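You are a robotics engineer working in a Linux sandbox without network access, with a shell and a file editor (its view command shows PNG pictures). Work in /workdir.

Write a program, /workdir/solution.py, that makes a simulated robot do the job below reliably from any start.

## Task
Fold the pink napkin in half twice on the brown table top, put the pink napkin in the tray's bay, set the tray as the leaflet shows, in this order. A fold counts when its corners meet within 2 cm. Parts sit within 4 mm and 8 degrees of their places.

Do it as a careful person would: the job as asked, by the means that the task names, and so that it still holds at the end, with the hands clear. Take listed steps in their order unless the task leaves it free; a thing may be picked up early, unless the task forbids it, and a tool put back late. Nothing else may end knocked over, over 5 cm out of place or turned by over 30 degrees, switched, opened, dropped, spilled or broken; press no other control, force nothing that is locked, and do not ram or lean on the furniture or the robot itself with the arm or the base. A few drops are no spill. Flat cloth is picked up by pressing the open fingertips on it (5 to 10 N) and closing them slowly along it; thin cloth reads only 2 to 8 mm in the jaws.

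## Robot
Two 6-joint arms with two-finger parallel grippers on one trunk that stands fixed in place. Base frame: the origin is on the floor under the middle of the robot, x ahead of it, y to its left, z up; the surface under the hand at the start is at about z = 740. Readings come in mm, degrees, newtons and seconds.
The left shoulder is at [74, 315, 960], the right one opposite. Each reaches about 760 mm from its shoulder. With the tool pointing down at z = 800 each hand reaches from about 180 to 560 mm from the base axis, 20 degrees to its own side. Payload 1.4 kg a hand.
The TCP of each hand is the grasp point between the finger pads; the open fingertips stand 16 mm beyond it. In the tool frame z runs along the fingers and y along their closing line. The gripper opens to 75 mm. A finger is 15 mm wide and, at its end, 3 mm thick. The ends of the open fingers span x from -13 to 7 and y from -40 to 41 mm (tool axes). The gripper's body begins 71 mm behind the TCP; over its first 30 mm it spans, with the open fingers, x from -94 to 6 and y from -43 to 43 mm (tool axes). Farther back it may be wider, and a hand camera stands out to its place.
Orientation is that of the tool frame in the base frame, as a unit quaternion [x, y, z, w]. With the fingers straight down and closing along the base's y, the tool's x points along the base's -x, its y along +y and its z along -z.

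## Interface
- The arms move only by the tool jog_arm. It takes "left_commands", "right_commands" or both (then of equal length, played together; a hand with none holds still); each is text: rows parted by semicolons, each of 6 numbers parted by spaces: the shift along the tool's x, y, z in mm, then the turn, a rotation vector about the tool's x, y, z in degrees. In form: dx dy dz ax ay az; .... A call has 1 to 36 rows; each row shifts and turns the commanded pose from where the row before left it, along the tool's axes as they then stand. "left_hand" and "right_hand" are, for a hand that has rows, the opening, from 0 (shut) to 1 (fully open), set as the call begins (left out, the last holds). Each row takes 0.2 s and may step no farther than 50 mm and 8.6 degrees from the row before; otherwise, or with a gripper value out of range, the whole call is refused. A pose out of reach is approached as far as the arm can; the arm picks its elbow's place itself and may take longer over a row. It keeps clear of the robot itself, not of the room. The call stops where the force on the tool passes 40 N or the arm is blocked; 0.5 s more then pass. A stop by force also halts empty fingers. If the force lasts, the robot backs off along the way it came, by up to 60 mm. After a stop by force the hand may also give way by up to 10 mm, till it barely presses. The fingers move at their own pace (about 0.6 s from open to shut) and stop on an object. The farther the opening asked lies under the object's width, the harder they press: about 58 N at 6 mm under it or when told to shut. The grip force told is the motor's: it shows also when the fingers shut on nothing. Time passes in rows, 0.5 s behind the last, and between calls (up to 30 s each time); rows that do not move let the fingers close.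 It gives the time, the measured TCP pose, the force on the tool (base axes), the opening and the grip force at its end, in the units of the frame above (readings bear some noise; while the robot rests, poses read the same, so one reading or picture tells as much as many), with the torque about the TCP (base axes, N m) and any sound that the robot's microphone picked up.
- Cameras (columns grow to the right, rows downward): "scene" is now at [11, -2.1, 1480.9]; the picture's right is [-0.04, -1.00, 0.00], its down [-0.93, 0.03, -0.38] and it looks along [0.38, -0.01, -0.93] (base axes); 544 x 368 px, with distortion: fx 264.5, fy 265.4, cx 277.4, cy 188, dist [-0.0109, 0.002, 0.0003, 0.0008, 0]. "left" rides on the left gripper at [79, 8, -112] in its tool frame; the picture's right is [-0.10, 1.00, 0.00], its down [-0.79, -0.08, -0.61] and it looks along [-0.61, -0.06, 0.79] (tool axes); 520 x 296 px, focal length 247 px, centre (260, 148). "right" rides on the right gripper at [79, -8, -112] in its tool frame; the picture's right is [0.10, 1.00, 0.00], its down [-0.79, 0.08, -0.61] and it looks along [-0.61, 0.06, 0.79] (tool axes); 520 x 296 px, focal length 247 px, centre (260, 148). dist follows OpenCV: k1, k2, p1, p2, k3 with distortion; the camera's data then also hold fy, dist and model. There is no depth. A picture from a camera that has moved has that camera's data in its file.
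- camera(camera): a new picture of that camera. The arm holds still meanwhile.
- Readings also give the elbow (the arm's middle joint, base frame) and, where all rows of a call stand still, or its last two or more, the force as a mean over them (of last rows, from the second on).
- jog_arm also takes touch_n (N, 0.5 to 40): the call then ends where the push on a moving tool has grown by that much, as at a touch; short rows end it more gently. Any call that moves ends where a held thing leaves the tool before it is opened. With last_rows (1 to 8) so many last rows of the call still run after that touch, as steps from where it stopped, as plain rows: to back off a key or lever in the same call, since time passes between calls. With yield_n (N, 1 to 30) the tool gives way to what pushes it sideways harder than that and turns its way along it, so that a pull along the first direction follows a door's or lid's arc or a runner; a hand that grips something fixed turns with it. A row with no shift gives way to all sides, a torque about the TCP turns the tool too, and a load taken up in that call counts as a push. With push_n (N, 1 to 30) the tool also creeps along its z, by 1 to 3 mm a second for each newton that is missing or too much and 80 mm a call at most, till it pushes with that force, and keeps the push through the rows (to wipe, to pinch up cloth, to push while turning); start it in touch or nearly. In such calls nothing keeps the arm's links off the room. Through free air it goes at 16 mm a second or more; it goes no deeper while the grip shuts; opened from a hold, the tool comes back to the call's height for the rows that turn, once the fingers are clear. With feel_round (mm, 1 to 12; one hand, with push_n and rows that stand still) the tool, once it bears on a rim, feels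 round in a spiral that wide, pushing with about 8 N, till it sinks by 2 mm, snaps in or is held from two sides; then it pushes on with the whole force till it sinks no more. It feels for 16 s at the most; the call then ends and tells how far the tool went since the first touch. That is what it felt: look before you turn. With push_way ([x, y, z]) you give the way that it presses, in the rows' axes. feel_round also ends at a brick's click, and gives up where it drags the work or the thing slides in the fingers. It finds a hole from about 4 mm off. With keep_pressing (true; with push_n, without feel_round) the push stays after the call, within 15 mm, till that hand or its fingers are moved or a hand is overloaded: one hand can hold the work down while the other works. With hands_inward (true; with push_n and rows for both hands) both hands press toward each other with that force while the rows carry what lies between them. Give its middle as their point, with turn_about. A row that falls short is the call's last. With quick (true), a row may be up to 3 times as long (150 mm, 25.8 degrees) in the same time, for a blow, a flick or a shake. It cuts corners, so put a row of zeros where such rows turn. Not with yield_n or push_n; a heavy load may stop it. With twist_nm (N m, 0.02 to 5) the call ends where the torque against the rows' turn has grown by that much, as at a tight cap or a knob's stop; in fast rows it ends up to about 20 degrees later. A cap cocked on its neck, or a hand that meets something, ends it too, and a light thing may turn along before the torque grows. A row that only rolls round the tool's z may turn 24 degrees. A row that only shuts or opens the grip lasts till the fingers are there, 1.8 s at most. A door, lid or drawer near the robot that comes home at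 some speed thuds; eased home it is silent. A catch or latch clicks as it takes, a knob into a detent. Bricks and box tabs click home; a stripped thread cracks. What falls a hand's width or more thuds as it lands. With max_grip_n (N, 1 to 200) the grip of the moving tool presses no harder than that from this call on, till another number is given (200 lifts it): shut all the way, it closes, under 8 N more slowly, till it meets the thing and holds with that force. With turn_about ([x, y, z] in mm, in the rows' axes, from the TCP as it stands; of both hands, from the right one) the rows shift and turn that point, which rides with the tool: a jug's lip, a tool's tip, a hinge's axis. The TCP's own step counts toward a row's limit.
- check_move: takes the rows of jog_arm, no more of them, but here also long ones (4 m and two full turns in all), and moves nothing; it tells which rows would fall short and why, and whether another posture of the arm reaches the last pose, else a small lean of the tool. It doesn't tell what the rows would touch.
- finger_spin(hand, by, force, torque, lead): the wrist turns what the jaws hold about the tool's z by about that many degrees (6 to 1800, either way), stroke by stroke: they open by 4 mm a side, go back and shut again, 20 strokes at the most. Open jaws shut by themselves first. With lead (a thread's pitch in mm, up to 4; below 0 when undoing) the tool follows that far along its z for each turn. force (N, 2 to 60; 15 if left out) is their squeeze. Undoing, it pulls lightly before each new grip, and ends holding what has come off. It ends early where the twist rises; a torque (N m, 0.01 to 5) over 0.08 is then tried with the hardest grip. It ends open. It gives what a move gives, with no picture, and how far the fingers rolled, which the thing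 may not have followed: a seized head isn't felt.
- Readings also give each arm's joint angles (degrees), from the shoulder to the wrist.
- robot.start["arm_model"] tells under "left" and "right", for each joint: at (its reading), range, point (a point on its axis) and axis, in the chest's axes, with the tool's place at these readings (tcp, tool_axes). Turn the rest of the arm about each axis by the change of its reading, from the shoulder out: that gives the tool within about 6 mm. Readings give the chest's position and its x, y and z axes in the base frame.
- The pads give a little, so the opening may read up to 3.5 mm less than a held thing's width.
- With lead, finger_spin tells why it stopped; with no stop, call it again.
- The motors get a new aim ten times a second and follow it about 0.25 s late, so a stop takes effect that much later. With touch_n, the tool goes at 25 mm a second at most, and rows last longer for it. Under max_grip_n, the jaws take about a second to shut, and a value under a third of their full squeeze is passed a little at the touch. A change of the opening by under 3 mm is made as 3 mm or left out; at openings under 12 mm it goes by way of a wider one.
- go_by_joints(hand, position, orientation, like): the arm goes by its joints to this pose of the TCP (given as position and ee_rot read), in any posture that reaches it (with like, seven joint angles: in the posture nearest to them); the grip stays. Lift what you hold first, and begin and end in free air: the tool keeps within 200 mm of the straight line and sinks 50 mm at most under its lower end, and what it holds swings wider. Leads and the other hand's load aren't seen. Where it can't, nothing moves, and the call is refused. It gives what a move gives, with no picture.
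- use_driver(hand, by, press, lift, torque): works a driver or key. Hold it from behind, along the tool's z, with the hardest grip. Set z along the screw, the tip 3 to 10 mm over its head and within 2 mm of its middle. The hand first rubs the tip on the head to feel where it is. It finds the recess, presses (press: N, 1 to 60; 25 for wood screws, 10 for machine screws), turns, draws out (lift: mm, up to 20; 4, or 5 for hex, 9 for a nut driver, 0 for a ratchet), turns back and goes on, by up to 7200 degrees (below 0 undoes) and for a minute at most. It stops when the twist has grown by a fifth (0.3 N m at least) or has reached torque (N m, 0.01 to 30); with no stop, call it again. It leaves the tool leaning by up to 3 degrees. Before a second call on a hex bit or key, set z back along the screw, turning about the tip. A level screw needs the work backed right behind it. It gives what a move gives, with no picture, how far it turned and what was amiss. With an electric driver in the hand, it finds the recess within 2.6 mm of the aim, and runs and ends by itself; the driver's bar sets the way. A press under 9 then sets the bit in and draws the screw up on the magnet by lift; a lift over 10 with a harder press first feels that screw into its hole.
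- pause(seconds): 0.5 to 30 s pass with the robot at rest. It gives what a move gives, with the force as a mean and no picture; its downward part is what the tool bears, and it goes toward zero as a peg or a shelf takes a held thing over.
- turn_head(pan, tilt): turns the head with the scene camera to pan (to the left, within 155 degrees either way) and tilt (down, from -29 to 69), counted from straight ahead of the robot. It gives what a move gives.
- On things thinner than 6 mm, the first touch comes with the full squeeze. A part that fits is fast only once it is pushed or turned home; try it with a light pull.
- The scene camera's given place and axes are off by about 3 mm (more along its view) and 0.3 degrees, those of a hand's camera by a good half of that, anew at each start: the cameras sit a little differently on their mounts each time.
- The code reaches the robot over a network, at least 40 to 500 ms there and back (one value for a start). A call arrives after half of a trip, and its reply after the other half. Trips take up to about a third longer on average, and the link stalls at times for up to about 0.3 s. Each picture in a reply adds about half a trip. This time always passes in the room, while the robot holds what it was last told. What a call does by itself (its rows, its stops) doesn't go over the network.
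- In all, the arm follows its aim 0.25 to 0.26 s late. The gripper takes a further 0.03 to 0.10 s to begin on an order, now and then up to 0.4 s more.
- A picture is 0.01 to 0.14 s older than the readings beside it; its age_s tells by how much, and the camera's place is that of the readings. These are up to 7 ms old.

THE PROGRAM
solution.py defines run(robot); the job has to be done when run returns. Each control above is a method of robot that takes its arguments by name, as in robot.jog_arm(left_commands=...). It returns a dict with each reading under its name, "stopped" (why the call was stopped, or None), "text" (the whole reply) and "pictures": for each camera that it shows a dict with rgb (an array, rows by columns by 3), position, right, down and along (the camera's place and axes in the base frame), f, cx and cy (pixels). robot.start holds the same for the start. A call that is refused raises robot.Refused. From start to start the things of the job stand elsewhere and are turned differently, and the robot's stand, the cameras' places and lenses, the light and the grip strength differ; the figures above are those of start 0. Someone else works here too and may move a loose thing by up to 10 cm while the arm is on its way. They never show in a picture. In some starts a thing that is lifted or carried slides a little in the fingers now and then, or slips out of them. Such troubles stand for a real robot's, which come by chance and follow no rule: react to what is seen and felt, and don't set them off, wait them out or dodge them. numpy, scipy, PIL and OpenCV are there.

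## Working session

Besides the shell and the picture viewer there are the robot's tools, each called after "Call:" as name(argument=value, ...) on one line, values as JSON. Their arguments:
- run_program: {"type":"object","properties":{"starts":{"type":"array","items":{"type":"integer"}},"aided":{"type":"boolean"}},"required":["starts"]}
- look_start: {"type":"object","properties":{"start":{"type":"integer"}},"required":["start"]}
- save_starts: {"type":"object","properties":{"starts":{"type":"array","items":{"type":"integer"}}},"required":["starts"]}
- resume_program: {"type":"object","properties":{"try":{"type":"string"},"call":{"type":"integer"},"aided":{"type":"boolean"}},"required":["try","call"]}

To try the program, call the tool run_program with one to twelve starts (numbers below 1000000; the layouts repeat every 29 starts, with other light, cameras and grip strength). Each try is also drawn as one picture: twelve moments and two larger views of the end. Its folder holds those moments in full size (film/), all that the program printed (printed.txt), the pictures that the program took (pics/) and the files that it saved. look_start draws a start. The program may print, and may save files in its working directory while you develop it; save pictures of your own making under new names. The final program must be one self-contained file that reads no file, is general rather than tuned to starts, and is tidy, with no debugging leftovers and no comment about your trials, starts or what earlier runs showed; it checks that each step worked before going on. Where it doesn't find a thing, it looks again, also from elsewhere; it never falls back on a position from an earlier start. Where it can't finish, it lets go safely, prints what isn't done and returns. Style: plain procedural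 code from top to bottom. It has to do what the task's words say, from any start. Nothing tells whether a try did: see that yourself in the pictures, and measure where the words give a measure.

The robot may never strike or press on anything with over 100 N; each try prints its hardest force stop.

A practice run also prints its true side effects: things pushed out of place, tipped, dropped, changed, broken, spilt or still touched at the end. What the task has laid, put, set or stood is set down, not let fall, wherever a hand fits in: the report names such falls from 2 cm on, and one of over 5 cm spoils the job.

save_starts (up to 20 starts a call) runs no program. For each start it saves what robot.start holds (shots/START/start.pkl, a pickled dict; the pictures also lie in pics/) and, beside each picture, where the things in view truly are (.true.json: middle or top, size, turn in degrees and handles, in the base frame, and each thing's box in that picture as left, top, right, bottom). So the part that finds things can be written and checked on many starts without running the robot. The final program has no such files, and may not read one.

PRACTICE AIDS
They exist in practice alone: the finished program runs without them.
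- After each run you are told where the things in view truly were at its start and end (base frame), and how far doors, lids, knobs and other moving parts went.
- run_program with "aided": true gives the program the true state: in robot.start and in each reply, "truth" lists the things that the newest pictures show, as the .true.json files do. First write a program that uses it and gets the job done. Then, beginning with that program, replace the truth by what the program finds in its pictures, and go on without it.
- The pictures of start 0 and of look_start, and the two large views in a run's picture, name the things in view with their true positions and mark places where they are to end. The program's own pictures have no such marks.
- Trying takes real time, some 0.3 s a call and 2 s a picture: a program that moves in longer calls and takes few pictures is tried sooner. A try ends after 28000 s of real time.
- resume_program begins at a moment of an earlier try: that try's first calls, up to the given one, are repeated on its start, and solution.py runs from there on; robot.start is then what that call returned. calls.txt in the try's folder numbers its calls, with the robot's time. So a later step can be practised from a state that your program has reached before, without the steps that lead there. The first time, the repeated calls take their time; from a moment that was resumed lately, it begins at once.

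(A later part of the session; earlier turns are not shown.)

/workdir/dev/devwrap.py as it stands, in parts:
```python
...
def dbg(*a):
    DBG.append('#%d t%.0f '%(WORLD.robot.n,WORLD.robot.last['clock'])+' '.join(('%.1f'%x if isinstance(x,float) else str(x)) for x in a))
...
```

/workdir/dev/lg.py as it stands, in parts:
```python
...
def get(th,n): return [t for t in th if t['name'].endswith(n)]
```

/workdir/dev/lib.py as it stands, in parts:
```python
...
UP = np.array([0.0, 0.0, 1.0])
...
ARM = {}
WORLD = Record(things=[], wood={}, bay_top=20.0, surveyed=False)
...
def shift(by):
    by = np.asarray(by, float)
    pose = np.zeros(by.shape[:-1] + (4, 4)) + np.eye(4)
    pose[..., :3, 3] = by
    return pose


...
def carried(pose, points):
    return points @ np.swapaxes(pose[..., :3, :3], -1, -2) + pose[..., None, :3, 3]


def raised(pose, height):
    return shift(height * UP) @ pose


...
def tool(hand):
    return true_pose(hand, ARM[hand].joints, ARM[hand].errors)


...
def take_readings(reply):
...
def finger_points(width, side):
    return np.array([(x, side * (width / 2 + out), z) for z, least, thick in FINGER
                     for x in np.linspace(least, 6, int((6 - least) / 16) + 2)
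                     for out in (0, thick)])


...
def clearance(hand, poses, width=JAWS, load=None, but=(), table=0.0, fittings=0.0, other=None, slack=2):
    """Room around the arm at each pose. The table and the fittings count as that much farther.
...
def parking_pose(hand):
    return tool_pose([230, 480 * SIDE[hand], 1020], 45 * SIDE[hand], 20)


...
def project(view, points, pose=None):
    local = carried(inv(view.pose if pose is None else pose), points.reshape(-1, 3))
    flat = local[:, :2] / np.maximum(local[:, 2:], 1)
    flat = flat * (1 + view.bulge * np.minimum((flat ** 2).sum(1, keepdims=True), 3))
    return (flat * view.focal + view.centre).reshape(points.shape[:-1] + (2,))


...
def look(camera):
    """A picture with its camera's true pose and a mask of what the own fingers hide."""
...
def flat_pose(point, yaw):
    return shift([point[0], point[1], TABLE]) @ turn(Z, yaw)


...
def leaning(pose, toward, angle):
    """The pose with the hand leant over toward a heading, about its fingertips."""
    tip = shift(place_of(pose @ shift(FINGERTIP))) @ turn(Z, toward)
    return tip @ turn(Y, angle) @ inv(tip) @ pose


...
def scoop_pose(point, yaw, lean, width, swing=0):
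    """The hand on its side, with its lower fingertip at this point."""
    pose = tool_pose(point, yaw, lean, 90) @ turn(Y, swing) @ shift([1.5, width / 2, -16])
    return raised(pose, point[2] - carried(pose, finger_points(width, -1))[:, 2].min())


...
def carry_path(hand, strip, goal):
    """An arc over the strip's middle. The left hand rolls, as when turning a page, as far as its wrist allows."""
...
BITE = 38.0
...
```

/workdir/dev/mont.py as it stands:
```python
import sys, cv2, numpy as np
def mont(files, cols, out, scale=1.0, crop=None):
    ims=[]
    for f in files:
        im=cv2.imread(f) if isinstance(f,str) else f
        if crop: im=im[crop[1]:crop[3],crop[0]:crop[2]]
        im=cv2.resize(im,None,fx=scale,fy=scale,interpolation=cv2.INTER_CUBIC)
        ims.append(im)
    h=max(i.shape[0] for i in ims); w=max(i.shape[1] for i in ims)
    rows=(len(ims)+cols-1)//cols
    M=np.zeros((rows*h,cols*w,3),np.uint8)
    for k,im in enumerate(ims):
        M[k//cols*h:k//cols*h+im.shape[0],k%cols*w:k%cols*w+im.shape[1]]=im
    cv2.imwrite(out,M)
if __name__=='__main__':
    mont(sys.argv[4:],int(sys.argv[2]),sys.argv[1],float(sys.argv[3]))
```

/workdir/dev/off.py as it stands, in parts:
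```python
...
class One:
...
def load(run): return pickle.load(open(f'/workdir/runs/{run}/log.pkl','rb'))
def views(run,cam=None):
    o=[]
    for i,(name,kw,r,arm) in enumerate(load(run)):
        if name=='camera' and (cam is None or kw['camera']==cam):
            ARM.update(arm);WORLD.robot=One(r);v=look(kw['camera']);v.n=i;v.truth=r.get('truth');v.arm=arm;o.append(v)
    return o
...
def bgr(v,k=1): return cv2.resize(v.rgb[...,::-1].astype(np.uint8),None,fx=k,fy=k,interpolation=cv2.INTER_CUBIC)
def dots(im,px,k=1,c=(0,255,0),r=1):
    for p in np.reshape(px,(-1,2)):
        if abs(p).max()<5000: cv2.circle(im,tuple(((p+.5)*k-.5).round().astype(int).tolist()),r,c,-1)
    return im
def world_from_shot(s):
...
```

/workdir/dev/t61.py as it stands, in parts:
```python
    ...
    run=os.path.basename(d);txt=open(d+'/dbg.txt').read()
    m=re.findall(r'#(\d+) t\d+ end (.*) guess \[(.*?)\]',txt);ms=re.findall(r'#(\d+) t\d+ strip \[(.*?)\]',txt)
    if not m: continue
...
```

View /tmp/m.png

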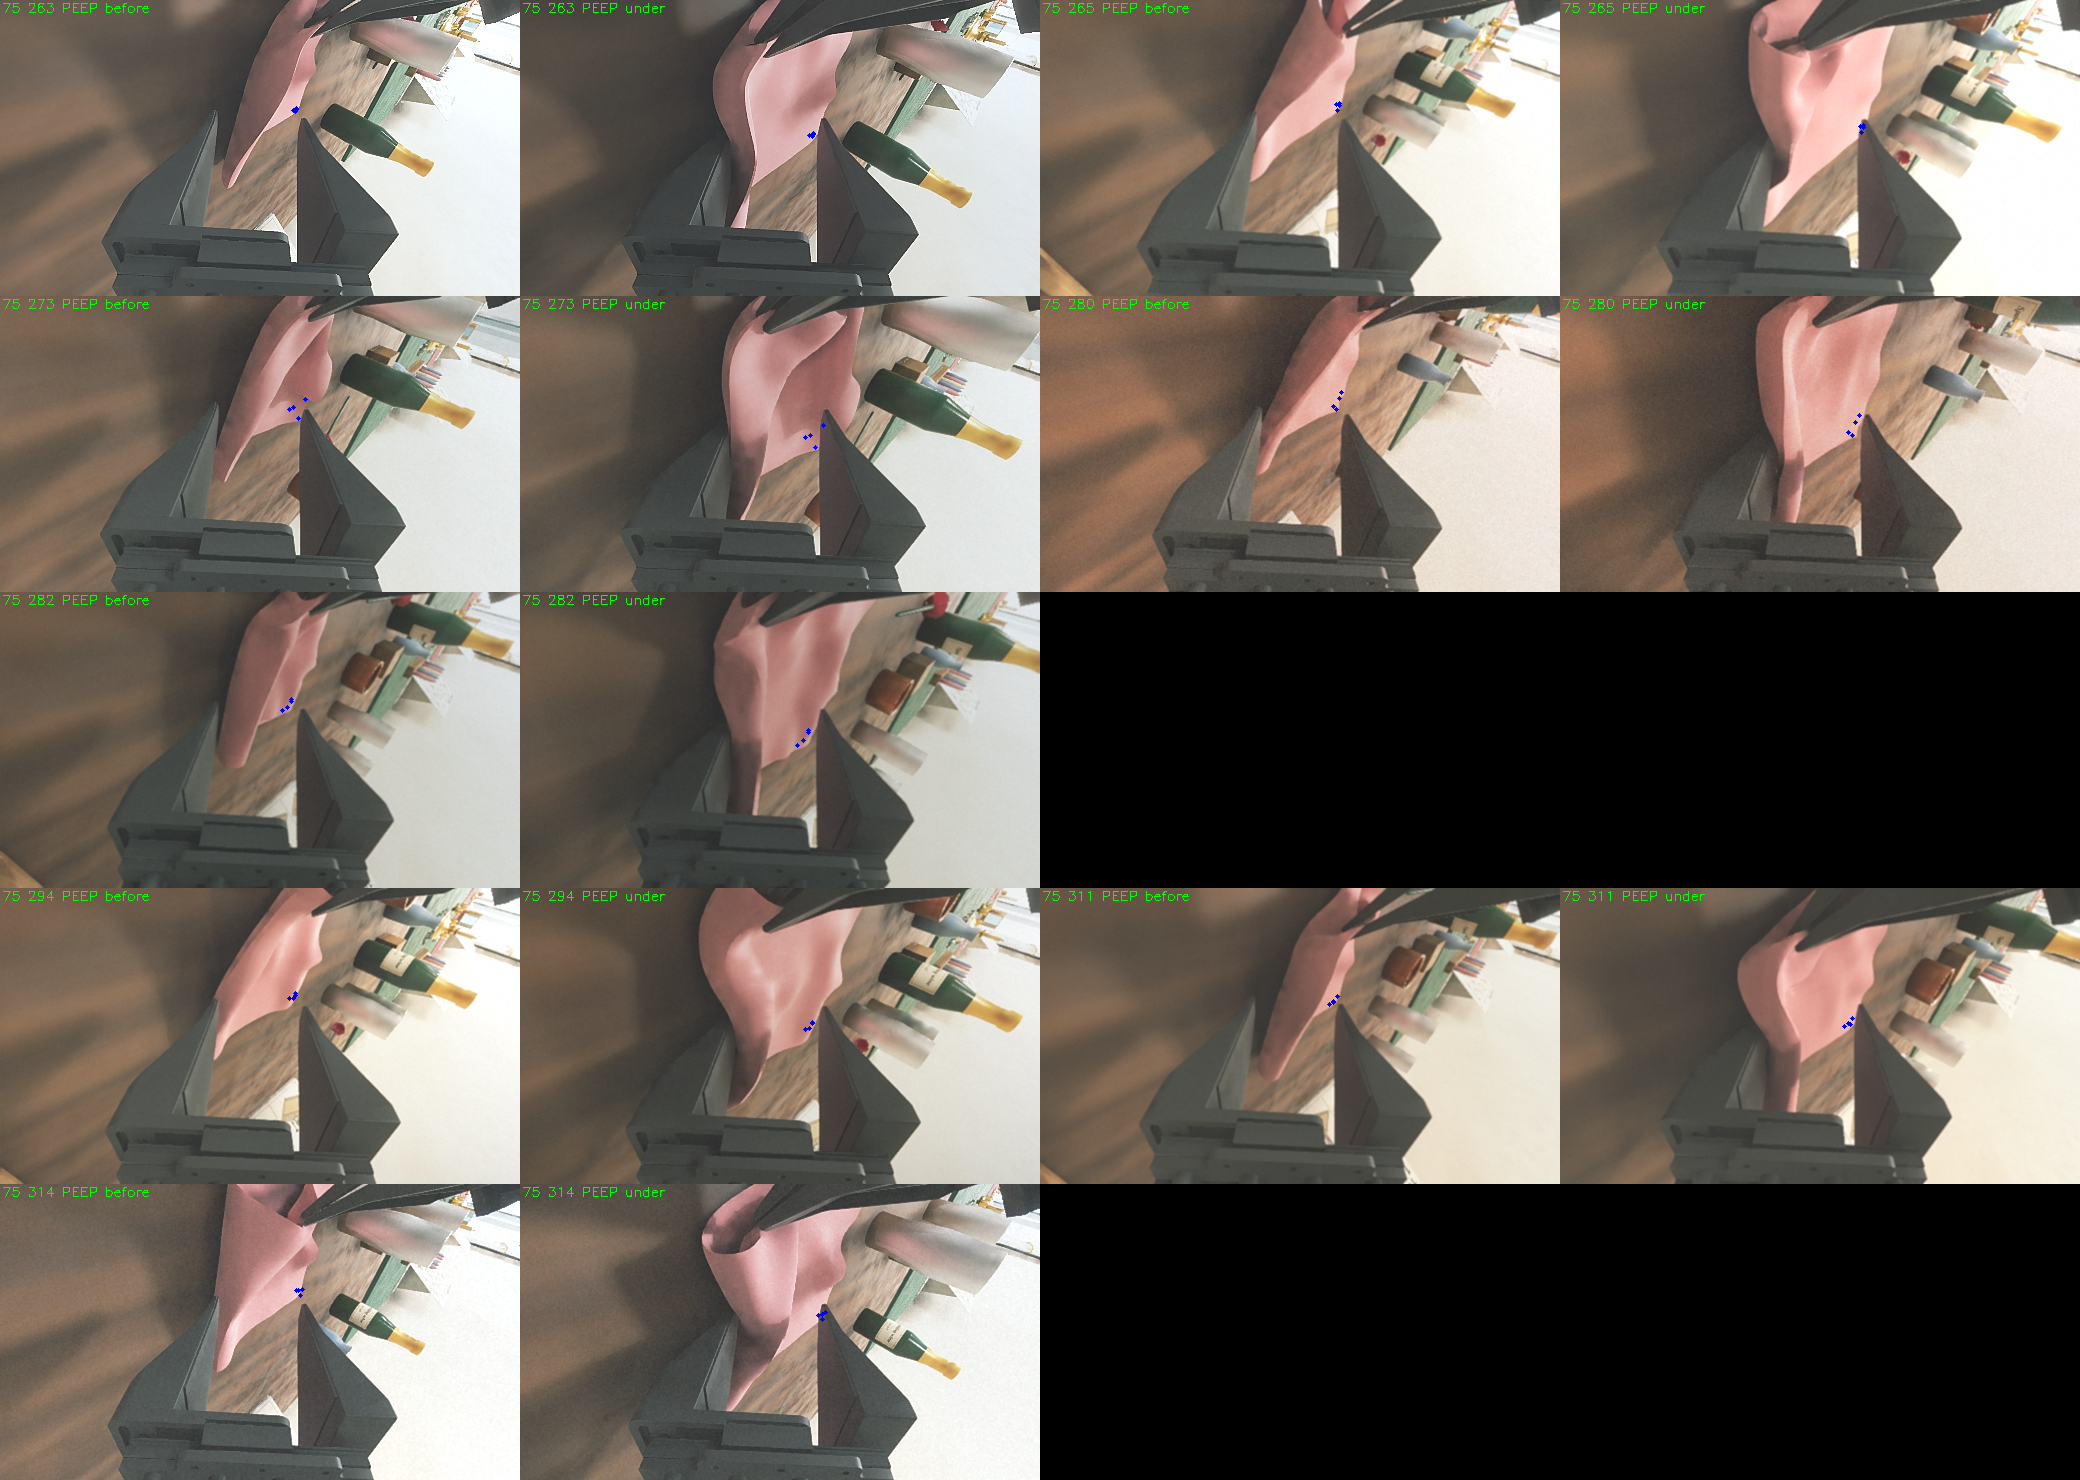

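View /tmp/m1.png

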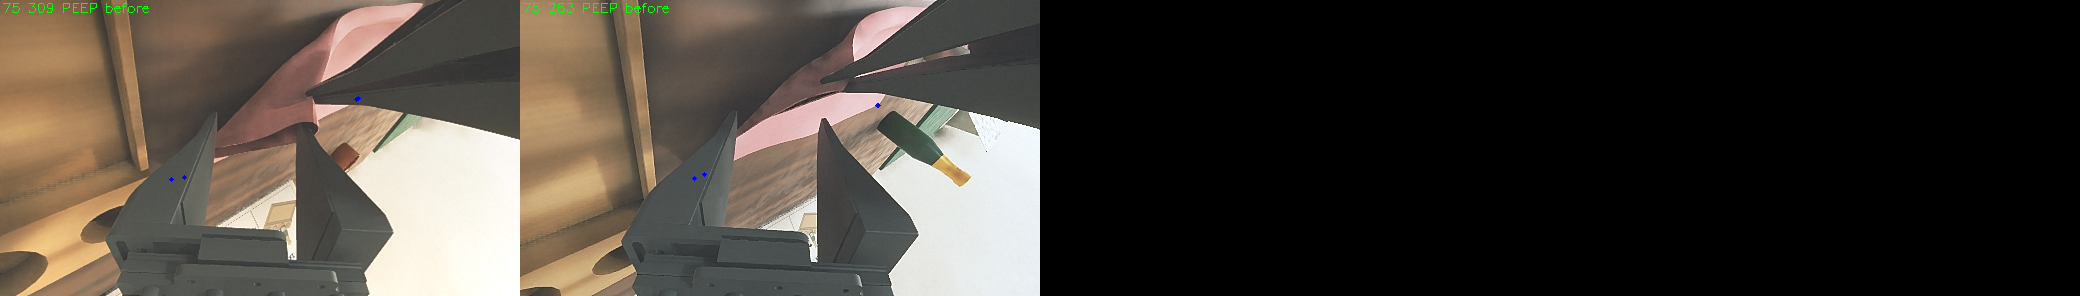

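```bash
cd /workdir/dev; sed -n '/into the bay/,$p' src_070/40_napkin.py; for d in ../runs/070_* ../runs/074_*; do echo $d | cut -c9-; grep -h "NAP3\|NAP4\|MISHAP.*napkin" $d/dbg.txt | cut -d' ' -f3- | sed 's/  */ /g' | cut -c1-105; done 2>/dev/null | head -90
```

```text
# ---------------------------------------------------------------- into the bay

BAY_X = -35.0


def drag_path(grip, goal):
    """Low over the tray's wall, so that the napkin trails flat behind its crease."""
    way = unit(place_of(goal - grip) * [1, 1, 0])
    keys = [grip, shift(36 * UP + 30 * way) @ grip, shift((36 - TRAY_FLOOR) * UP - 50 * way) @ goal, goal]
    return eased('right', lines(keys, 9))


def put_napkin_in_bay():
    """The left hand holds the napkin down while the right one scoops its crease."""
    outline = find_napkin()
    find_tray_again(look('scene'))
    frame = flat_pose(outline.mean(0), heading(WORLD.tray[:3, 0]))
    local = carried(inv(frame), outline)
    near, far = (edge_at(local, X, way) for way in (-1, 1))
    crease = frame @ shift(sure((near + far) / 2, edge_at(local, Y, -1, near + 50, far - 50), 0))
    dbg('quarter', place_of(crease), far - near, edge_at(local, Y, 1) - edge_at(local, Y, -1))  # DEV
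    anchor, grip = crease @ tip_pose([0, 114, 0], -90, 25), crease @ scoop_pose([0, 40, 0], 90, 52, 50)
    along = crease[:3, 1]
    approach('left', anchor, 0, 40)
    approach('right', shift(-56 * along) @ grip, 50, 18)
    expect_napkin(outline)
    follow({'left': line(tool('left'), raised(anchor, 4), 6)}, free=False)
    ARM['left'].push = -4 * UP
    follow({'left': [raised(anchor, 4)]}, free=False)
    grip = scoop('right', grip, 50, 56 * along, least=3.2)
    r4('scooped')  # DEV
    lift_off(['left'], 50)

    goal = WORLD.tray @ shift([BAY_X, -85, TRAY_FLOOR + 3]) @ inv(crease) @ grip @ shift([0, -19, 0])
    follow({'right': drag_path(tool('right'), goal)})
    r4('there')  # DEV
    open_to('right', 16)
    there = ARM['right'].goal
    way_out = [there, shift(14 * UP - 40 * along) @ there, shift(66 * UP - 46 * along) @ there]
    follow({'right': eased('right', lines(way_out, 6))})
    WORLD.bay_top = 36.0
070_start180
NAP3 c0 [514 108 741] x [ 0 -12 -7 1] y [ 0 -6 -5 -8] z [0 2 2 0] MAX 13.6 top 27.0 [13.9, 24.1]
NAP4 c0 [ 507 -124 779] x [ 0 -15 -9 2] y [ 0 -13 -38 -9] z [ 0 -6 -20 -7] MAX 43.9 top 48.0 [0.0, 15.6]
070_start181
NAP3 c0 [516 154 742] x [ 0 20 24 1] y [ 0 -18 -22 -8] z [ 0 -1 -1 -1] MAX 32.6 top 40.0 [14.0, 24.0]
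NAP4 c0 [ 478 -100 750] x [ 0 29 31 1] y [ 0 -31 -34 -9] z [ 0 -1 -1 -1] MAX 46.0 top 32.0 [0.0, 16.5]
070_start182
NAP3 c0 [518 93 741] x [0 6 5 2] y [ 0 -1 -4 -5] z [0 0 1 0] MAX 6.5 top 38.0 [13.9, 24.1]
NAP4 c0 [ 533 -242 749] x [0 8 9 2] y [ 0 -4 -6 -1] z [0 0 1 0] MAX 10.9 top 47.0 [0.0, 16.2]
070_start183
MISHAP the fingers have missed the napkin
MISHAP the fingers have missed the napkin
MISHAP the fingers have missed the napkin
070_start185
NAP3 c0 [516 110 742] x [ 0 0 -2 -1] y [ 0 -3 -6 -7] z [ 0 1 2 -1] MAX 7.1 top 26.0 [13.9, 23.9]
NAP4 c0 [ 441 -177 750] x [0 2 1 0] y [ 0 -8 -12 -7] z [ 0 0 1 -1] MAX 12.1 top 36.0 [0.0, 15.7]
070_start187
NAP3 c0 [515 89 742] x [ 0 0 1 -3] y [ 0 8 4 -6] z [ 0 1 4 -1] MAX 14.5 top 23.0 [13.8, 24.1]
NAP4 c0 [ 494 -282 750] x [ 0 0 3 -2] y [ 0 2 -6 -5] z [ 0 1 1 -1] MAX 8.5 top 29.0 [0.0, 15.6]
070_start188
NAP3 c0 [529 53 741] x [ 0 8 18 -35] y [ 0 20 -4 7] z [0 0 0 0] MAX 54.1 top 20.0 [13.8, 24.0]
NAP4 c0 [ 553 -432 749] x [ 0 6 8 -31] y [ 0 19 2 17] z [0 0 1 0] MAX 41.8 top 101.0 [0.0, 15.7]
070_start190
NAP3 c0 [517 98 741] x [ 0 -6 -3 2] y [ 0 0 -4 -6] z [0 1 4 0] MAX 10.0 top 27.0 [13.8, 24.1]
NAP4 c0 [ 527 -224 749] x [ 0 -1 12 1] y [ 0 -4 -20 -5] z [0 1 1 0] MAX 23.3 top 37.0 [0.0, 16.5]
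070_start191
NAP3 c0 [509 45 743] x [ 0 -8 2 3] y [ 0 2 4 -6] z [ 0 0 4 -2] MAX 13.7 top 36.0 [13.8, 24.0]
NAP4 c0 [ 454 -364 749] x [ 0 -2 4 0] y [ 0 -4 2 -2] z [0 1 0 0] MAX 8.5 top 39.0 [0.0, 16.6]
070_start195
NAP3 c0 [537 152 742] x [ 0 6 21 3] y [ 0 -11 -24 -15] z [ 0 29 28 -1] MAX 42.4 top 32.0 [13.9, 23.9]
NAP4 c0 [ 527 -306 750] x [ 0 1 16 0] y [ 0 21 -10 -1] z [ 0 -1 1 -1] MAX 34.5 top 97.0 [0.0, 15.8]
070_start196
NAP3 c0 [492 155 742] x [ 0 -3 17 2] y [ 0 -19 -16 -12] z [ 0 25 21 -1] MAX 31.5 top 35.0 [14.2, 24.0]
NAP4 c0 [ 515 -110 750] x [ 0 -9 21 -5] y [ 0 -18 -26 6] z [ 0 1 -1 -1] MAX 41.2 top 40.0 [0.0, 16.2]
070_start197
074_start203
NAP3 c0 [513 184 741] x [0 4 4 3] y [ 0 7 4 -9] z [0 0 1 0] MAX 16.0 top 37.0 [13.9, 24.0]
074_start204
NAP3 c0 [505 103 741] x [ 0 -19 -25 -29] y [ 0 8 4 -25] z [0 0 1 1] MAX 38.3 top 23.0 [14.0, 24.2]
NAP4 c0 [ 393 -243 749] x [ 0 -21 -14 -27] y [ 0 -4 -17 -24] z [0 2 4 1] MAX 36.1 top 32.0 [14.0, 44.1]
074_start206
NAP3 c0 [511 130 741] x [ 0 5 5 -1] y [ 0 0 -3 -7] z [0 1 3 0] MAX 9.3 top 26.0 [13.9, 24.1]
NAP4 c0 [ 376 -200 749] x [0 7 8 0] y [ 0 -3 -8 -7] z [0 1 2 0] MAX 11.5 top 45.0 [13.9, 56.4]
074_start210
MISHAP the fingers have missed the napkin
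NAP3 c0 [358 159 742] c3 [138 -12 12] c1 [ 3 -39 7] c2-c1 [135 28 23] top 49.0 [13.8, 23.7]
NAP4 c0 [ 365 -128 752] c3 [139 -39 5] c1 [ -4 -40 3] c2-c1 [152 -9 8] top 53.0 [13.8, 44.1]
074_start212
074_start213
NAP3 c0 [516 50 741] x [0 1 7 2] y [ 0 -2 -7 -7] z [0 1 1 0] MAX 9.9 top 38.0 [13.8, 24.0]
NAP4 c0 [ 493 -340 750] x [0 3 7 2] y [ 0 -6 -22 -2] z [ 0 0 2 -1] MAX 23.2 top 51.0 [13.8, 43.7]
074_start215
NAP3 c0 [526 87 743] x [ 0 -8 -3 1] y [ 0 -2 0 -6] z [ 0 0 1 -2] MAX 10.0 top 27.0 [13.9, 24.0]
NAP4 c0 [ 535 -287 749] x [ 0 -4 13 0] y [ 0 -2 -35 -2] z [0 2 3 0] MAX 37.5 top 36.0 [13.9, 55.7]
074_start217
NAP3 c0 [371 78 752] c3 [144 -4 -11] c1 [145 -13 -2] c2-c1 [-3 12 4] top 29.0 [13.8, 23.9]
NAP4 c0 [ 392 -348 757] c3 [146 8 -8] c1 [150 -19 -8] c2-c1 [-1 6 1] top 31.0 [13.8, 43.7]
074_start218
NAP3 c0 [501 95 742] x [ 0 15 13 -1] y [ 0 -10 -13 -8] z [ 0 -1 0 -1] MAX 18.4 top 23.0 [14.0, 24.0]
NAP4 c0 [ 388 -241 750] x [ 0 16 14 -1] y [ 0 -28 -36 -2] z [ 0 -1 0 -1] MAX 38.6 top 33.0 [14.0, 56.0]
074_start224
NAP3 c0 [363 96 743] c3 [156 -38 8] c1 [ -6 -116 -2] c2-c1 [156 113 0] top 31.0 [13.9, 23.6]
NAP4 c0 [ 380 -232 756] c3 [147 -19 5] c1 [ 1 -107 -6] c2-c1 [144 91 9] top 34.0 [13.9, 43.9]
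074_start225
NAP3 c0 [509 151 742] x [ 0 4 3 -1] y [ 0 0 -5 -5] z [ 0 0 7 -1] MAX 9.1 top 24.0 [13.8, 24.0]
NAP4 c0 [ 514 -138 750] x [ 0 2 12 0] y [ 0 -6 -18 -3] z [ 0 0 1 -1] MAX 21.7 top 39.0 [13.8, 55.9]
074_start226
NAP3 c0 [517 49 741] x [ 0 8 13 2] y [ 0 0 0 -8] z [0 0 0 0] MAX 13.6 top 25.0 [13.9, 24.0]
NAP4 c0 [ 449 -338 749] x [0 2 8 1] y [ 0 -5 -15 -8] z [0 1 2 0] MAX 17.1 top 41.0 [13.9, 44.4]
```

```bash
cd /workdir/dev; cat > t72.py <<'E'
from off import *
import re
for run in sys.argv[1:]:
    txt=open(f'../runs/{run}/dbg.txt').read();a=int(re.findall(r'#(\d+) t\d+ quarter',txt)[0]);print(run,re.findall(r'quarter.*',txt)[0])
    for i,(name,kw,r,arm) in enumerate(load(run)):
        if a+3<i<a+22 and name=='jog_arm':
            ARM.update(copy.deepcopy(arm));take_readings(r);t=[t for t in r['truth'] if t['name'].endswith('napkin')][0]
            low=carried(tool('left'),finger_points(ARM['left'].width,-1));p=low[low[:,2].argmin()]
            print(i,p.round(),ARM['left'].width,np.array(t['own_corners'])[0].round(),t.get('centre'),t['top_z'])
E
python3 t72.py 075_start302 075_start285 | cut -c1-110
```

```text
075_start302 quarter [361.5 -67.6 740. ] [441.  -67.7 740. ] 157.0 156.2
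148 [339. -32. 759.] 29.8 [522.  81. 742.] [447.0, 11.0, 745.0] 768.0
149 [337. -33. 758.] 29.8 [522.  81. 742.] [447.0, 11.0, 745.0] 768.0
151 [333. -45. 740.] 29.8 [522.  81. 742.] [447.0, 11.0, 745.0] 768.0
152 [340. -45. 744.] 29.8 [522.  81. 742.] [447.0, 11.0, 745.0] 768.0
153 [344. -46. 741.] 29.8 [522.  81. 742.] [447.0, 11.0, 745.0] 766.0
154 [349. -45. 740.] 29.8 [522.  81. 742.] [447.0, 12.0, 745.0] 766.0
155 [356. -46. 741.] 29.8 [522.  81. 741.] [448.0, 12.0, 744.0] 769.0
156 [361. -46. 740.] 29.8 [522.  82. 741.] [448.0, 12.0, 744.0] 772.0
157 [367. -46. 741.] 29.8 [522.  84. 741.] [450.0, 12.0, 744.0] 772.0
158 [373. -46. 741.] 29.8 [522.  87. 741.] [454.0, 13.0, 744.0] 772.0
159 [378. -32. 740.] 29.8 [522.  87. 741.] [454.0, 13.0, 744.0] 773.0
160 [375. -44. 743.] 10.4 [522.  88. 741.] [454.0, 13.0, 744.0] 771.0
161 [378. -45. 745.] 0.6 [522.  88. 741.] [454.0, 13.0, 744.0] 773.0
163 [373. -44. 741.] 16.6 [522.  88. 741.] [454.0, 13.0, 744.0] 771.0
164 [321. -24. 808.] 16.6 [522.  88. 741.] [454.0, 13.0, 744.0] 773.0
075_start285 quarter [363.1 -73.6 740. ] [444.2 -73.7 740. ] 160.1 152.0
145 [339. -37. 757.] 29.7 [514.  90. 743.] [444.0, 11.0, 744.0] 774.0
146 [335. -50. 758.] 29.7 [514.  90. 743.] [444.0, 11.0, 744.0] 774.0
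148 [335. -51. 741.] 29.7 [514.  90. 743.] [444.0, 11.0, 744.0] 774.0
149 [344. -49. 745.] 29.7 [514.  90. 743.] [444.0, 11.0, 744.0] 775.0
150 [347. -57. 745.] 29.7 [514.  90. 743.] [444.0, 11.0, 744.0] 776.0
151 [350. -52. 741.] 29.7 [514.  90. 743.] [444.0, 11.0, 744.0] 773.0
152 [357. -52. 743.] 29.7 [514.  90. 743.] [444.0, 11.0, 744.0] 774.0
153 [365. -53. 742.] 29.7 [514.  92. 743.] [447.0, 10.0, 744.0] 775.0
154 [375. -39. 743.] 29.7 [513.  94. 743.] [449.0, 10.0, 744.0] 776.0
155 [380. -39. 742.] 29.7 [513.  96. 743.] [451.0, 11.0, 744.0] 776.0
156 [380. -38. 743.] 29.7 [513.  96. 743.] [452.0, 11.0, 744.0] 776.0
157 [383. -38. 746.] 10.2 [513.  97. 743.] [452.0, 11.0, 744.0] 775.0
158 [386. -39. 749.] 0.0 [513.  97. 743.] [452.0, 11.0, 744.0] 775.0
160 [381. -37. 743.] 15.9 [513.  97. 743.] [452.0, 11.0, 744.0] 776.0
161 [331. -20. 813.] 15.9 [513.  97. 743.] [451.0, 11.0, 744.0] 775.0
```

```bash
cd /workdir/dev; cat t68.py | head -50; cat > t73.py <<'E'
from off import *
world_from_shot(2);WORLD.things=[]
WORLD.tray=shift([350,-420,740.])
for ty in (-60,-130,-10):
  corner=flat_pose([360,ty],0);middle=flat_pose([440,ty],0);along=corner[:3,1]
  rg=middle @ scoop_pose([0, BITE, 0], 96, 50, 50, -8);rs=shift(-(BITE+14)*along+8*UP)@rg
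  print('crease y',ty)
  for lean in (40,50,55,60,65):
    o=[]
    for yaw in (-20,-30,-40,-50,-60):
        g=corner@scoop_pose([18,40,0],yaw,lean,44);s=shift([-40,0,0])@g
        P=np.array([s,g,raised(s,18)])
        c=clearance('left',P,44,table=20,other=parking_pose('right')).min()
        held=g@shift([0,-22,0]);up=shift([10,12,42])@leaning(held,90,30)
        c2=min(clearance('left',np.array([up,raised(leaning(held,90,30),10)]),4,table=20,other=np.array([rs,rg])))
        o.append('%d:%3d/%3d'%(yaw,c,c2))
    print('  lean',lean,*o)
E
python3 t73.py
```

```text
# transfer feasibility in all layouts, kinematic fake
from off import *
L.I=L.r4=L.checkpoint=L.peep=lambda *a:0
L.dbg=lambda *a:0
def box(nap): return np.concatenate([np.linspace(a,b,60) for a,b in zip(nap,np.roll(nap,-1,0))])
def run(s):
    O=[box(world_from_shot(s))];out=[];E=[];WORLD.bay_top=20
    for t in WORLD.things:
        if t.kind=='rose': t.pose=lying_pose('rose',middle_of(t)*[1,1,0]+740*UP,60)
    L.find_napkin=lambda:O[0]
    def dbg(*a):
        if a[0]=='lay': E.append(flat_pose(a[1],a[1][2]))
    L.dbg=dbg;ll,do=L.lift_and_lay,L.draw_off;L.lift_and_lay=L.draw_off=lambda *a:0
    def mv(t,p): t.pose=p.goal
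    L.move_thing=mv
    with_room(turn_napkin_over)()
    O[0]=box(carried(E[0],np.array([[-255,162,0],[-255,-162,0],[20,-162,0],[20,162,0.]])))
    with_room(first_fold)();L.lift_and_lay,L.draw_off=ll,do
    pull=np.clip(E[1][1,3]-162+NAPKIN-110,22,110)
    O[0]=box(carried(E[1],np.array([[-12,160-pull,0],[-12,-pull,0],[148,-pull,0],[148,160-pull,0.]])))
    worst={}
    def follow(paths,free=True,onward=False,**o):
        for h,p in paths.items():
            p=np.array(p);w=o.get(h+'_hand',ARM[h].width/75)*75;ARM[h].width=max(w,3)
            c=clearance(h,p,ARM[h].width,table=20,fittings=0,slack=-99).min();k=(h,sys._getframe(1).f_code.co_name)
            a=worst.get(k,(99,99));worst[k]=(min(a[0],int(c)),min(a[1],int(leeway(h,p).min())))
            ARM[h].joints=motor_angles(h,p[-1]);ARM[h].goal=p[-1]
        return True
    def jog(rows,**o):
        for h in rows: ARM[h].width=max(3,75*o.get(h+'_hand',ARM[h].width/75))
    L.follow=follow;L.jog=jog;L.find_tray_again=L.look=L.expect_napkin=lambda *a:0;L.feel_table=lambda h,p:(follow({h:[p]}),0)[1]
    try: put_napkin_in_bay()
    except Mishap as m:
        if 'come into' not in str(m): out.append(str(m))
    if not all(any(route(h,parking_pose(h),r) for r in (25,15,8,0,-8)) for h in SIDE): out.append('nopark')
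    return '%d %s %s %s'%(s,place_of(WORLD.tray)[:2],out,{k:v for k,v in worst.items() if v[0]<8 or v[1]<4})
from multiprocessing import Pool
with Pool(2,maxtasksperchild=1) as P:
    for r in P.imap(run,range(29)): print(r,flush=True)
crease y -60
  lean 40 -20: 17/ 12 -30: 16/ 10 -40: 18/ 12 -50: 20/ 18 -60: 20/ 25
  lean 50 -20: -7/ -7 -30: -6/ -8 -40: -2/-99 -50:  6/-99 -60:  9/-99
  lean 55 -20:-18/-16 -30:-16/-99 -40:-11/-99 -50: -7/-99 -60: -7/-99
  lean 60 -20:-28/-99 -30:-26/-99 -40:-23/-99 -50:-24/-99 -60:-14/-99
  lean 65 -20:-36/-99 -30:-38/-99 -40:-41/-99 -50:-33/-99 -60:-99/-99
crease y -130
  lean 40 -20: 18/ 18 -30: 18/ 17 -40: 20/ 19 -50: 20/ 20 -60: 20/ 25
  lean 50 -20: -5/ -1 -30: -4/ -1 -40:  0/  0 -50:  8/-99 -60:  8/-99
  lean 55 -20:-16/-10 -30:-14/-12 -40: -8/-99 -50: -6/-99 -60:  0/-99
  lean 60 -20:-26/-17 -30:-23/-17 -40:-21/-99 -50:-20/-99 -60: -7/-99
  lean 65 -20:-34/-26 -30:-36/-99 -40:-36/-99 -50:-27/-99 -60:-13/-99
crease y -10
  lean 40 -20: 15/  7 -30: 14/  5 -40: 17/  7 -50: 20/ 13 -60: 20/ 23
  lean 50 -20: -9/-13 -30: -8/-99 -40: -4/-99 -50:  3/-99 -60:  9/-99
  lean 55 -20:-20/-99 -30:-19/-99 -40:-13/-99 -50: -7/-99 -60: -6/-99
  lean 60 -20:-30/-99 -30:-28/-99 -40:-24/-99 -50:-25/-99 -60:-20/-99
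  lean 65 -20:-38/-99 -30:-39/-99 -40:-99/-99 -50:-99/-99 -60:-99/-99
```

```bash
cd /workdir/dev; cat > t74.py <<'E'
from off import *
import re,glob,os
ims=[]
for d in sorted(glob.glob('../runs/'+sys.argv[1])):
    run=os.path.basename(d);txt=open(d+'/dbg.txt').read();a=int(re.findall(r'#(\d+) t\d+ corner c0',txt)[0]);Lg=load(run);o=[]
    for i in range(a,a+9):
        name,kw,r,arm=Lg[i]
        if name=='jog_arm':
            c=np.array([t for t in r['truth'] if t['name'].endswith('napkin')][0]['own_corners']);o.append((c[0]+c[3])[:2]/2)
    print(run[9:],*[(p-o[1]).round().astype(int) for p in o])
    v=[v for v in views(run,'scene') if v.n<a][-1];name,kw,r,arm=Lg[a+1];ARM.update(copy.deepcopy(arm));take_readings(r);WORLD.robot=One(Lg[v.n][2]);v=look('scene')
    im=bgr(v,2);m=cv2.resize(v.hidden.astype(np.uint8),None,fx=2,fy=2,interpolation=0)>0;im[m]//=3
    dots(im,project(v,np.r_[o[1],741]),2,(0,255,0),3);ims.append(im[150:500,350:750])
mont(ims,4,'/tmp/m.png')
E
python3 t74.py '075*'
```

```text
263 [ 8 32] [0 0] [ 4 -9] [ 4 -6] [ 6 -1] [ 6 -1] [ 5 -2] [ 6 -2]
265 [ 8 82] [0 0] [ 2 -2] [ 2 -2] [ 2 -2] [ 3 -1] [ 4 -1] [ 4 -1]
273 [ 8 32] [0 0] [  4 -10] [ 3 -8] [ 4 -8] [ 4 -6] [ 6 -6] [ 6 -6]
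280 [ 5 34] [0 0] [  5 -10] [  5 -10] [ 6 -8] [ 6 -8] [ 6 -8] [ 6 -8]
282 [19 95] [0 0] [ 4 -6] [ 6 -5] [12 -3] [13 -3] [13 -3] [13 -3]
285 [ 7 34] [0 0] [  5 -12] [ 5 -4] [7 0] [7 0] [7 0] [7 0]
292 [12 38] [0 0] [  6 -10] [ 5 -6] [10 -2] [10 -2] [10 -2] [10 -2]
294 [16 78] [0 0] [ 4 -7] [ 3 -2] [10  4] [11  4] [12  4] [12  4]
302 [ 8 37] [0 0] [  4 -10] [ 4 -8] [ 9 -2] [ 9 -2] [10 -2] [10 -2]
309 [10 30] [0 0] [1 0] [1 0] [1 0] [1 0] [1 0] [1 0]
311 [13 86] [0 0] [ 4 -6] [ 6 -2] [8 1] [9 2] [9 2] [9 2]
314 [ 8 38] [0 0] [ 4 -7] [ 4 -7] [ 5 -6] [ 5 -6] [ 5 -6] [ 4 -6]
```

View /tmp/m.png

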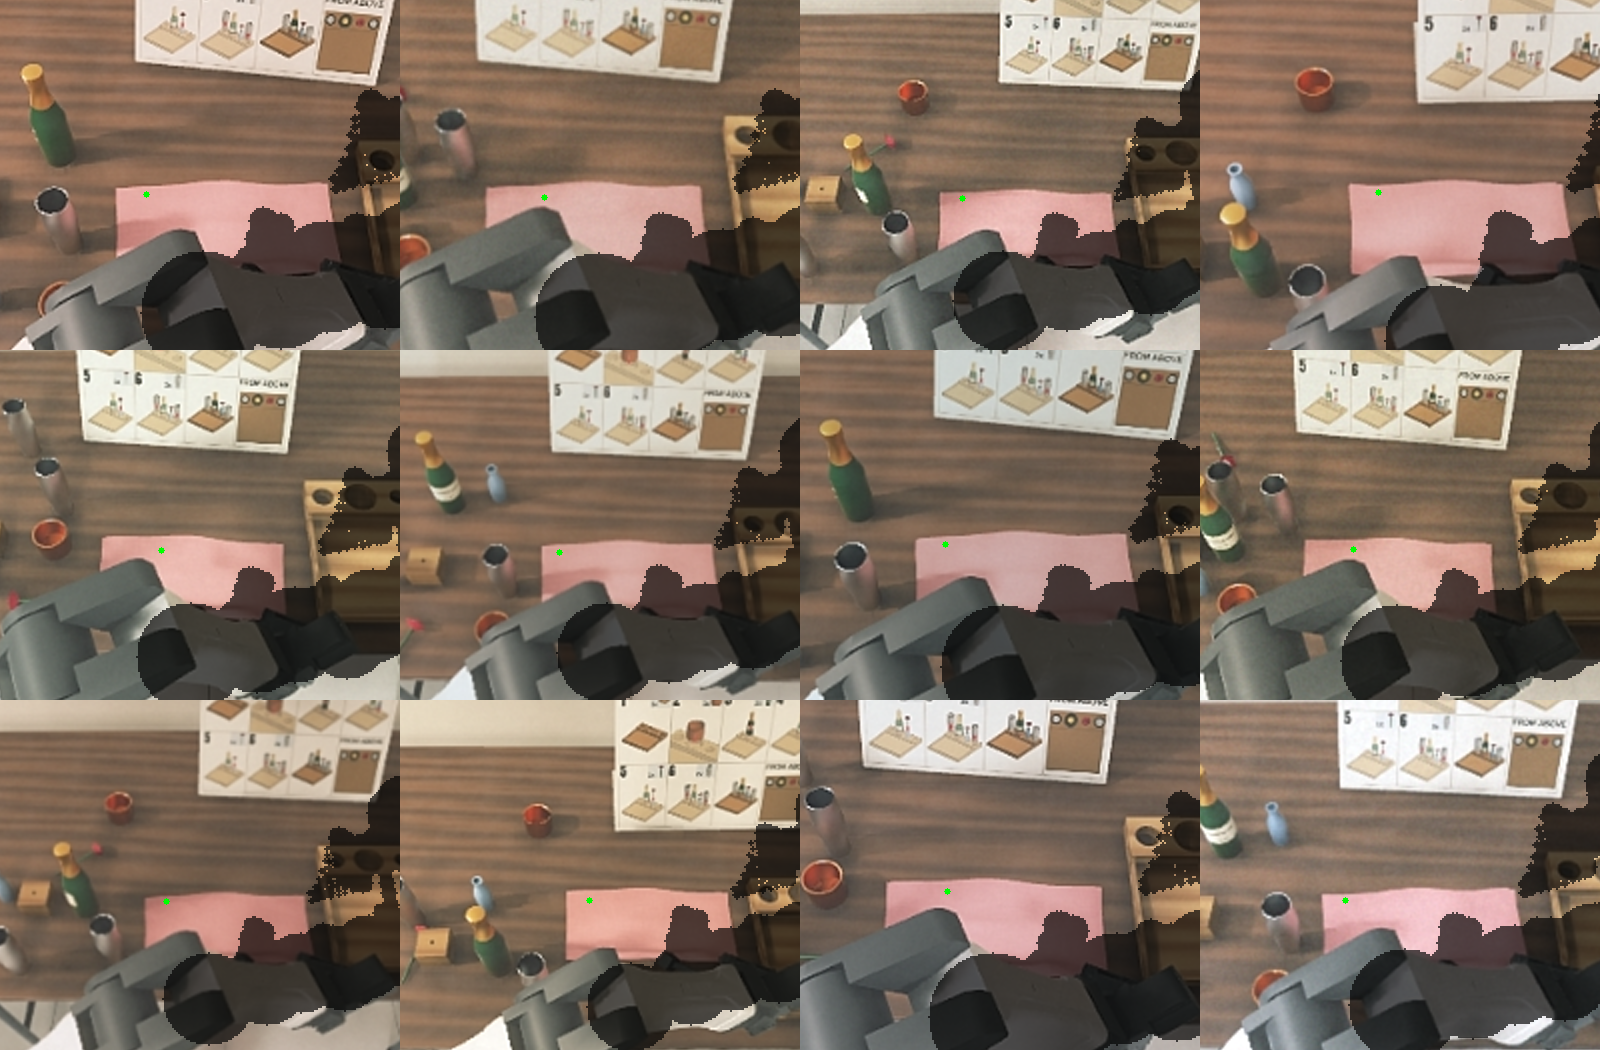

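```bash
cd /workdir/dev; cat > t75.py <<'E'
import glob,re,sys,numpy as np
def nums(s): return np.array([float(x) for x in re.findall(r'-?\d+\.?\d*',re.sub(r'c\d(-c\d)?','',s))])
R=[]
for d in sorted(sum((glob.glob('../runs/'+g) for g in sys.argv[1:]),[])):
    L=[l.split(' ',2)[2] for l in open(d+'/dbg.txt').read().split('\n') if l.count(' ')>2]
    e=[i for i,l in enumerate(L) if l.startswith('NAP3')]
    if not e: continue
    def last(tag):
        c=[l for l in L[:e[0]+1] if l.startswith(tag+' ')];return c[-1][len(tag):] if c else ''
    n3=nums(last('NAP3'));en=last('end');la=nums(last('landed'))
    if len(n3)<18 or len(la)<18 or 'None' in en or 'holds' not in en: continue
    eg=nums(en.split(' c [')[0]);c=nums(en.split(' c [')[1].split(']')[0]).reshape(4,2);det,guess=eg[:2],eg[3:5]
    used=det if np.linalg.norm(det-guess)<=15 else guess
    bot=(c[0]+c[3])/2
    res=np.array([(n3[4]+n3[5]-n3[6])/2,(n3[8]+n3[9]-n3[10])/2]);lx=(la[4]+la[5]-la[6])/2
    if max(n3[12:14])>15: res[1]=np.nan
    R.append(np.r_[lx+det[0]-used[0],lx+bot[0]-used[0],lx+guess[0]-used[0],res[1]+det[1]-used[1],res[1]+bot[1]-used[1],res[1]+guess[1]-used[1]])
    print(d[8:],R[-1].round())
R=np.array(R);print('x det,true,guess | y det,true,guess');print(np.nanmedian(R,0).round(1),np.nanstd(R,0).round(1),(1.48*np.nanmedian(abs(R-np.nanmedian(R,0)),0)).round(1))
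E
python3 t75.py '074*' '075*' '070*'
```

```text
070_start180 [ -8. -11.  -1.  -2.  -8.   3.]
070_start181 [ 28.   0.   8. -32. -25. -16.]
070_start182 [-8. -6. -9.  0. -7. 10.]
070_start185 [-12. -23.  -9.  -1.   1.   7.]
070_start187 [ -8. -13.  -4.   9.  -5.   6.]
070_start188 [28.  3. 27.  4.  3.  9.]
070_start190 [ -6. -12.  -1.   1.  -7.  -4.]
070_start191 [ -9. -27.  -4.   6.  -5.   5.]
070_start195 [ 2. -8.  0. nan nan nan]
070_start196 [ 3. -7. 17. nan nan nan]
074_start203 [ -8. -14.  -5.  10.  -5.   7.]
074_start204 [  1. -18. -12.  10.   5.  18.]
074_start206 [ -6. -10.   4.   2.   0.   6.]
074_start213 [ -6. -22. -14.  -1.  -3.  10.]
074_start215 [ -5.  -6. -11.   2.  -7.   2.]
074_start218 [  5. -26.   1.  -8.  -4.  -2.]
074_start225 [-4. -4. -1.  0.  3.  1.]
074_start226 [ 12.  -9.   4. -10.  -1.   4.]
075_start263 [ -6. -12. -11.   2.  -8.   3.]
075_start265 [ 9.  3. 11.  4. -1.  1.]
075_start273 [ -3. -12. -12.  nan  nan  nan]
075_start280 [ -9. -22. -24.   8.  -5.   6.]
075_start282 [-10. -19.  -6.  12.  -1.   9.]
075_start285 [ -6. -15.  -8.   1.  -1.   0.]
075_start292 [-8. -4. -4. nan nan nan]
075_start294 [-10. -15. -11.   6.   4.   8.]
075_start302 [-2. -2.  0.  6. -1.  5.]
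075_start311 [-3. -7. -4.  9.  0.  4.]
075_start314 [10. 10.  8. 10.  5.  6.]
x det,true,guess | y det,true,guess
[ -6.  -11.2  -3.9   2.   -1.4   5.3] [10.1  8.8 10.   8.7  6.   6.1] [4.4 8.3 7.8 5.2 5.5 3.8]
```

```bash
cd /workdir/dev; cat > t76.py <<'E'
from off import *
import re
ims=[]
for run in ('075_start273','075_start265'):
    txt=open(f'../runs/{run}/dbg.txt').read();a=int(re.findall(r'#(\d+) t\d+ corner c0',txt)[0]);e=int(re.findall(r'#(\d+) t\d+ end ',txt)[0]);Lg=load(run)
    v=[v for v in views(run,'right') if v.n<=e][-1]
    c=np.array([t for t in v.truth if t['name'].endswith('napkin')][0]['own_corners']);c0=(c[0]+c[3])/2
    name,kw,r,arm=Lg[a+1];ARM.update(copy.deepcopy(arm));take_readings(r)
    strip=flat_pose([370,-200],0);P=carry_path('right',strip,c0+[-27,-29,10])
    im=bgr(v,2);m=cv2.resize(v.hidden.astype(np.uint8),None,fx=2,fy=2,interpolation=0)>0;im[m]//=2
    for k in (10,14,18,20,22,24,26,28):
        pose=P[k-1]@shift(ARM['right'].errors[9:])@v.mount
        px=project(v,np.array([c0+[-60,0,0],c0,c0+[0,-40,0]]),pose)*2
        cv2.polylines(im,[px.astype(np.int32)],False,(0,255,0),1);cv2.putText(im,str(k),tuple(px[1].astype(int)),0,.5,(255,255,255),1)
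    ims.append(im)
mont(ims,2,'/tmp/m.png')
E
python3 t76.py
```

```text
(no output)
```

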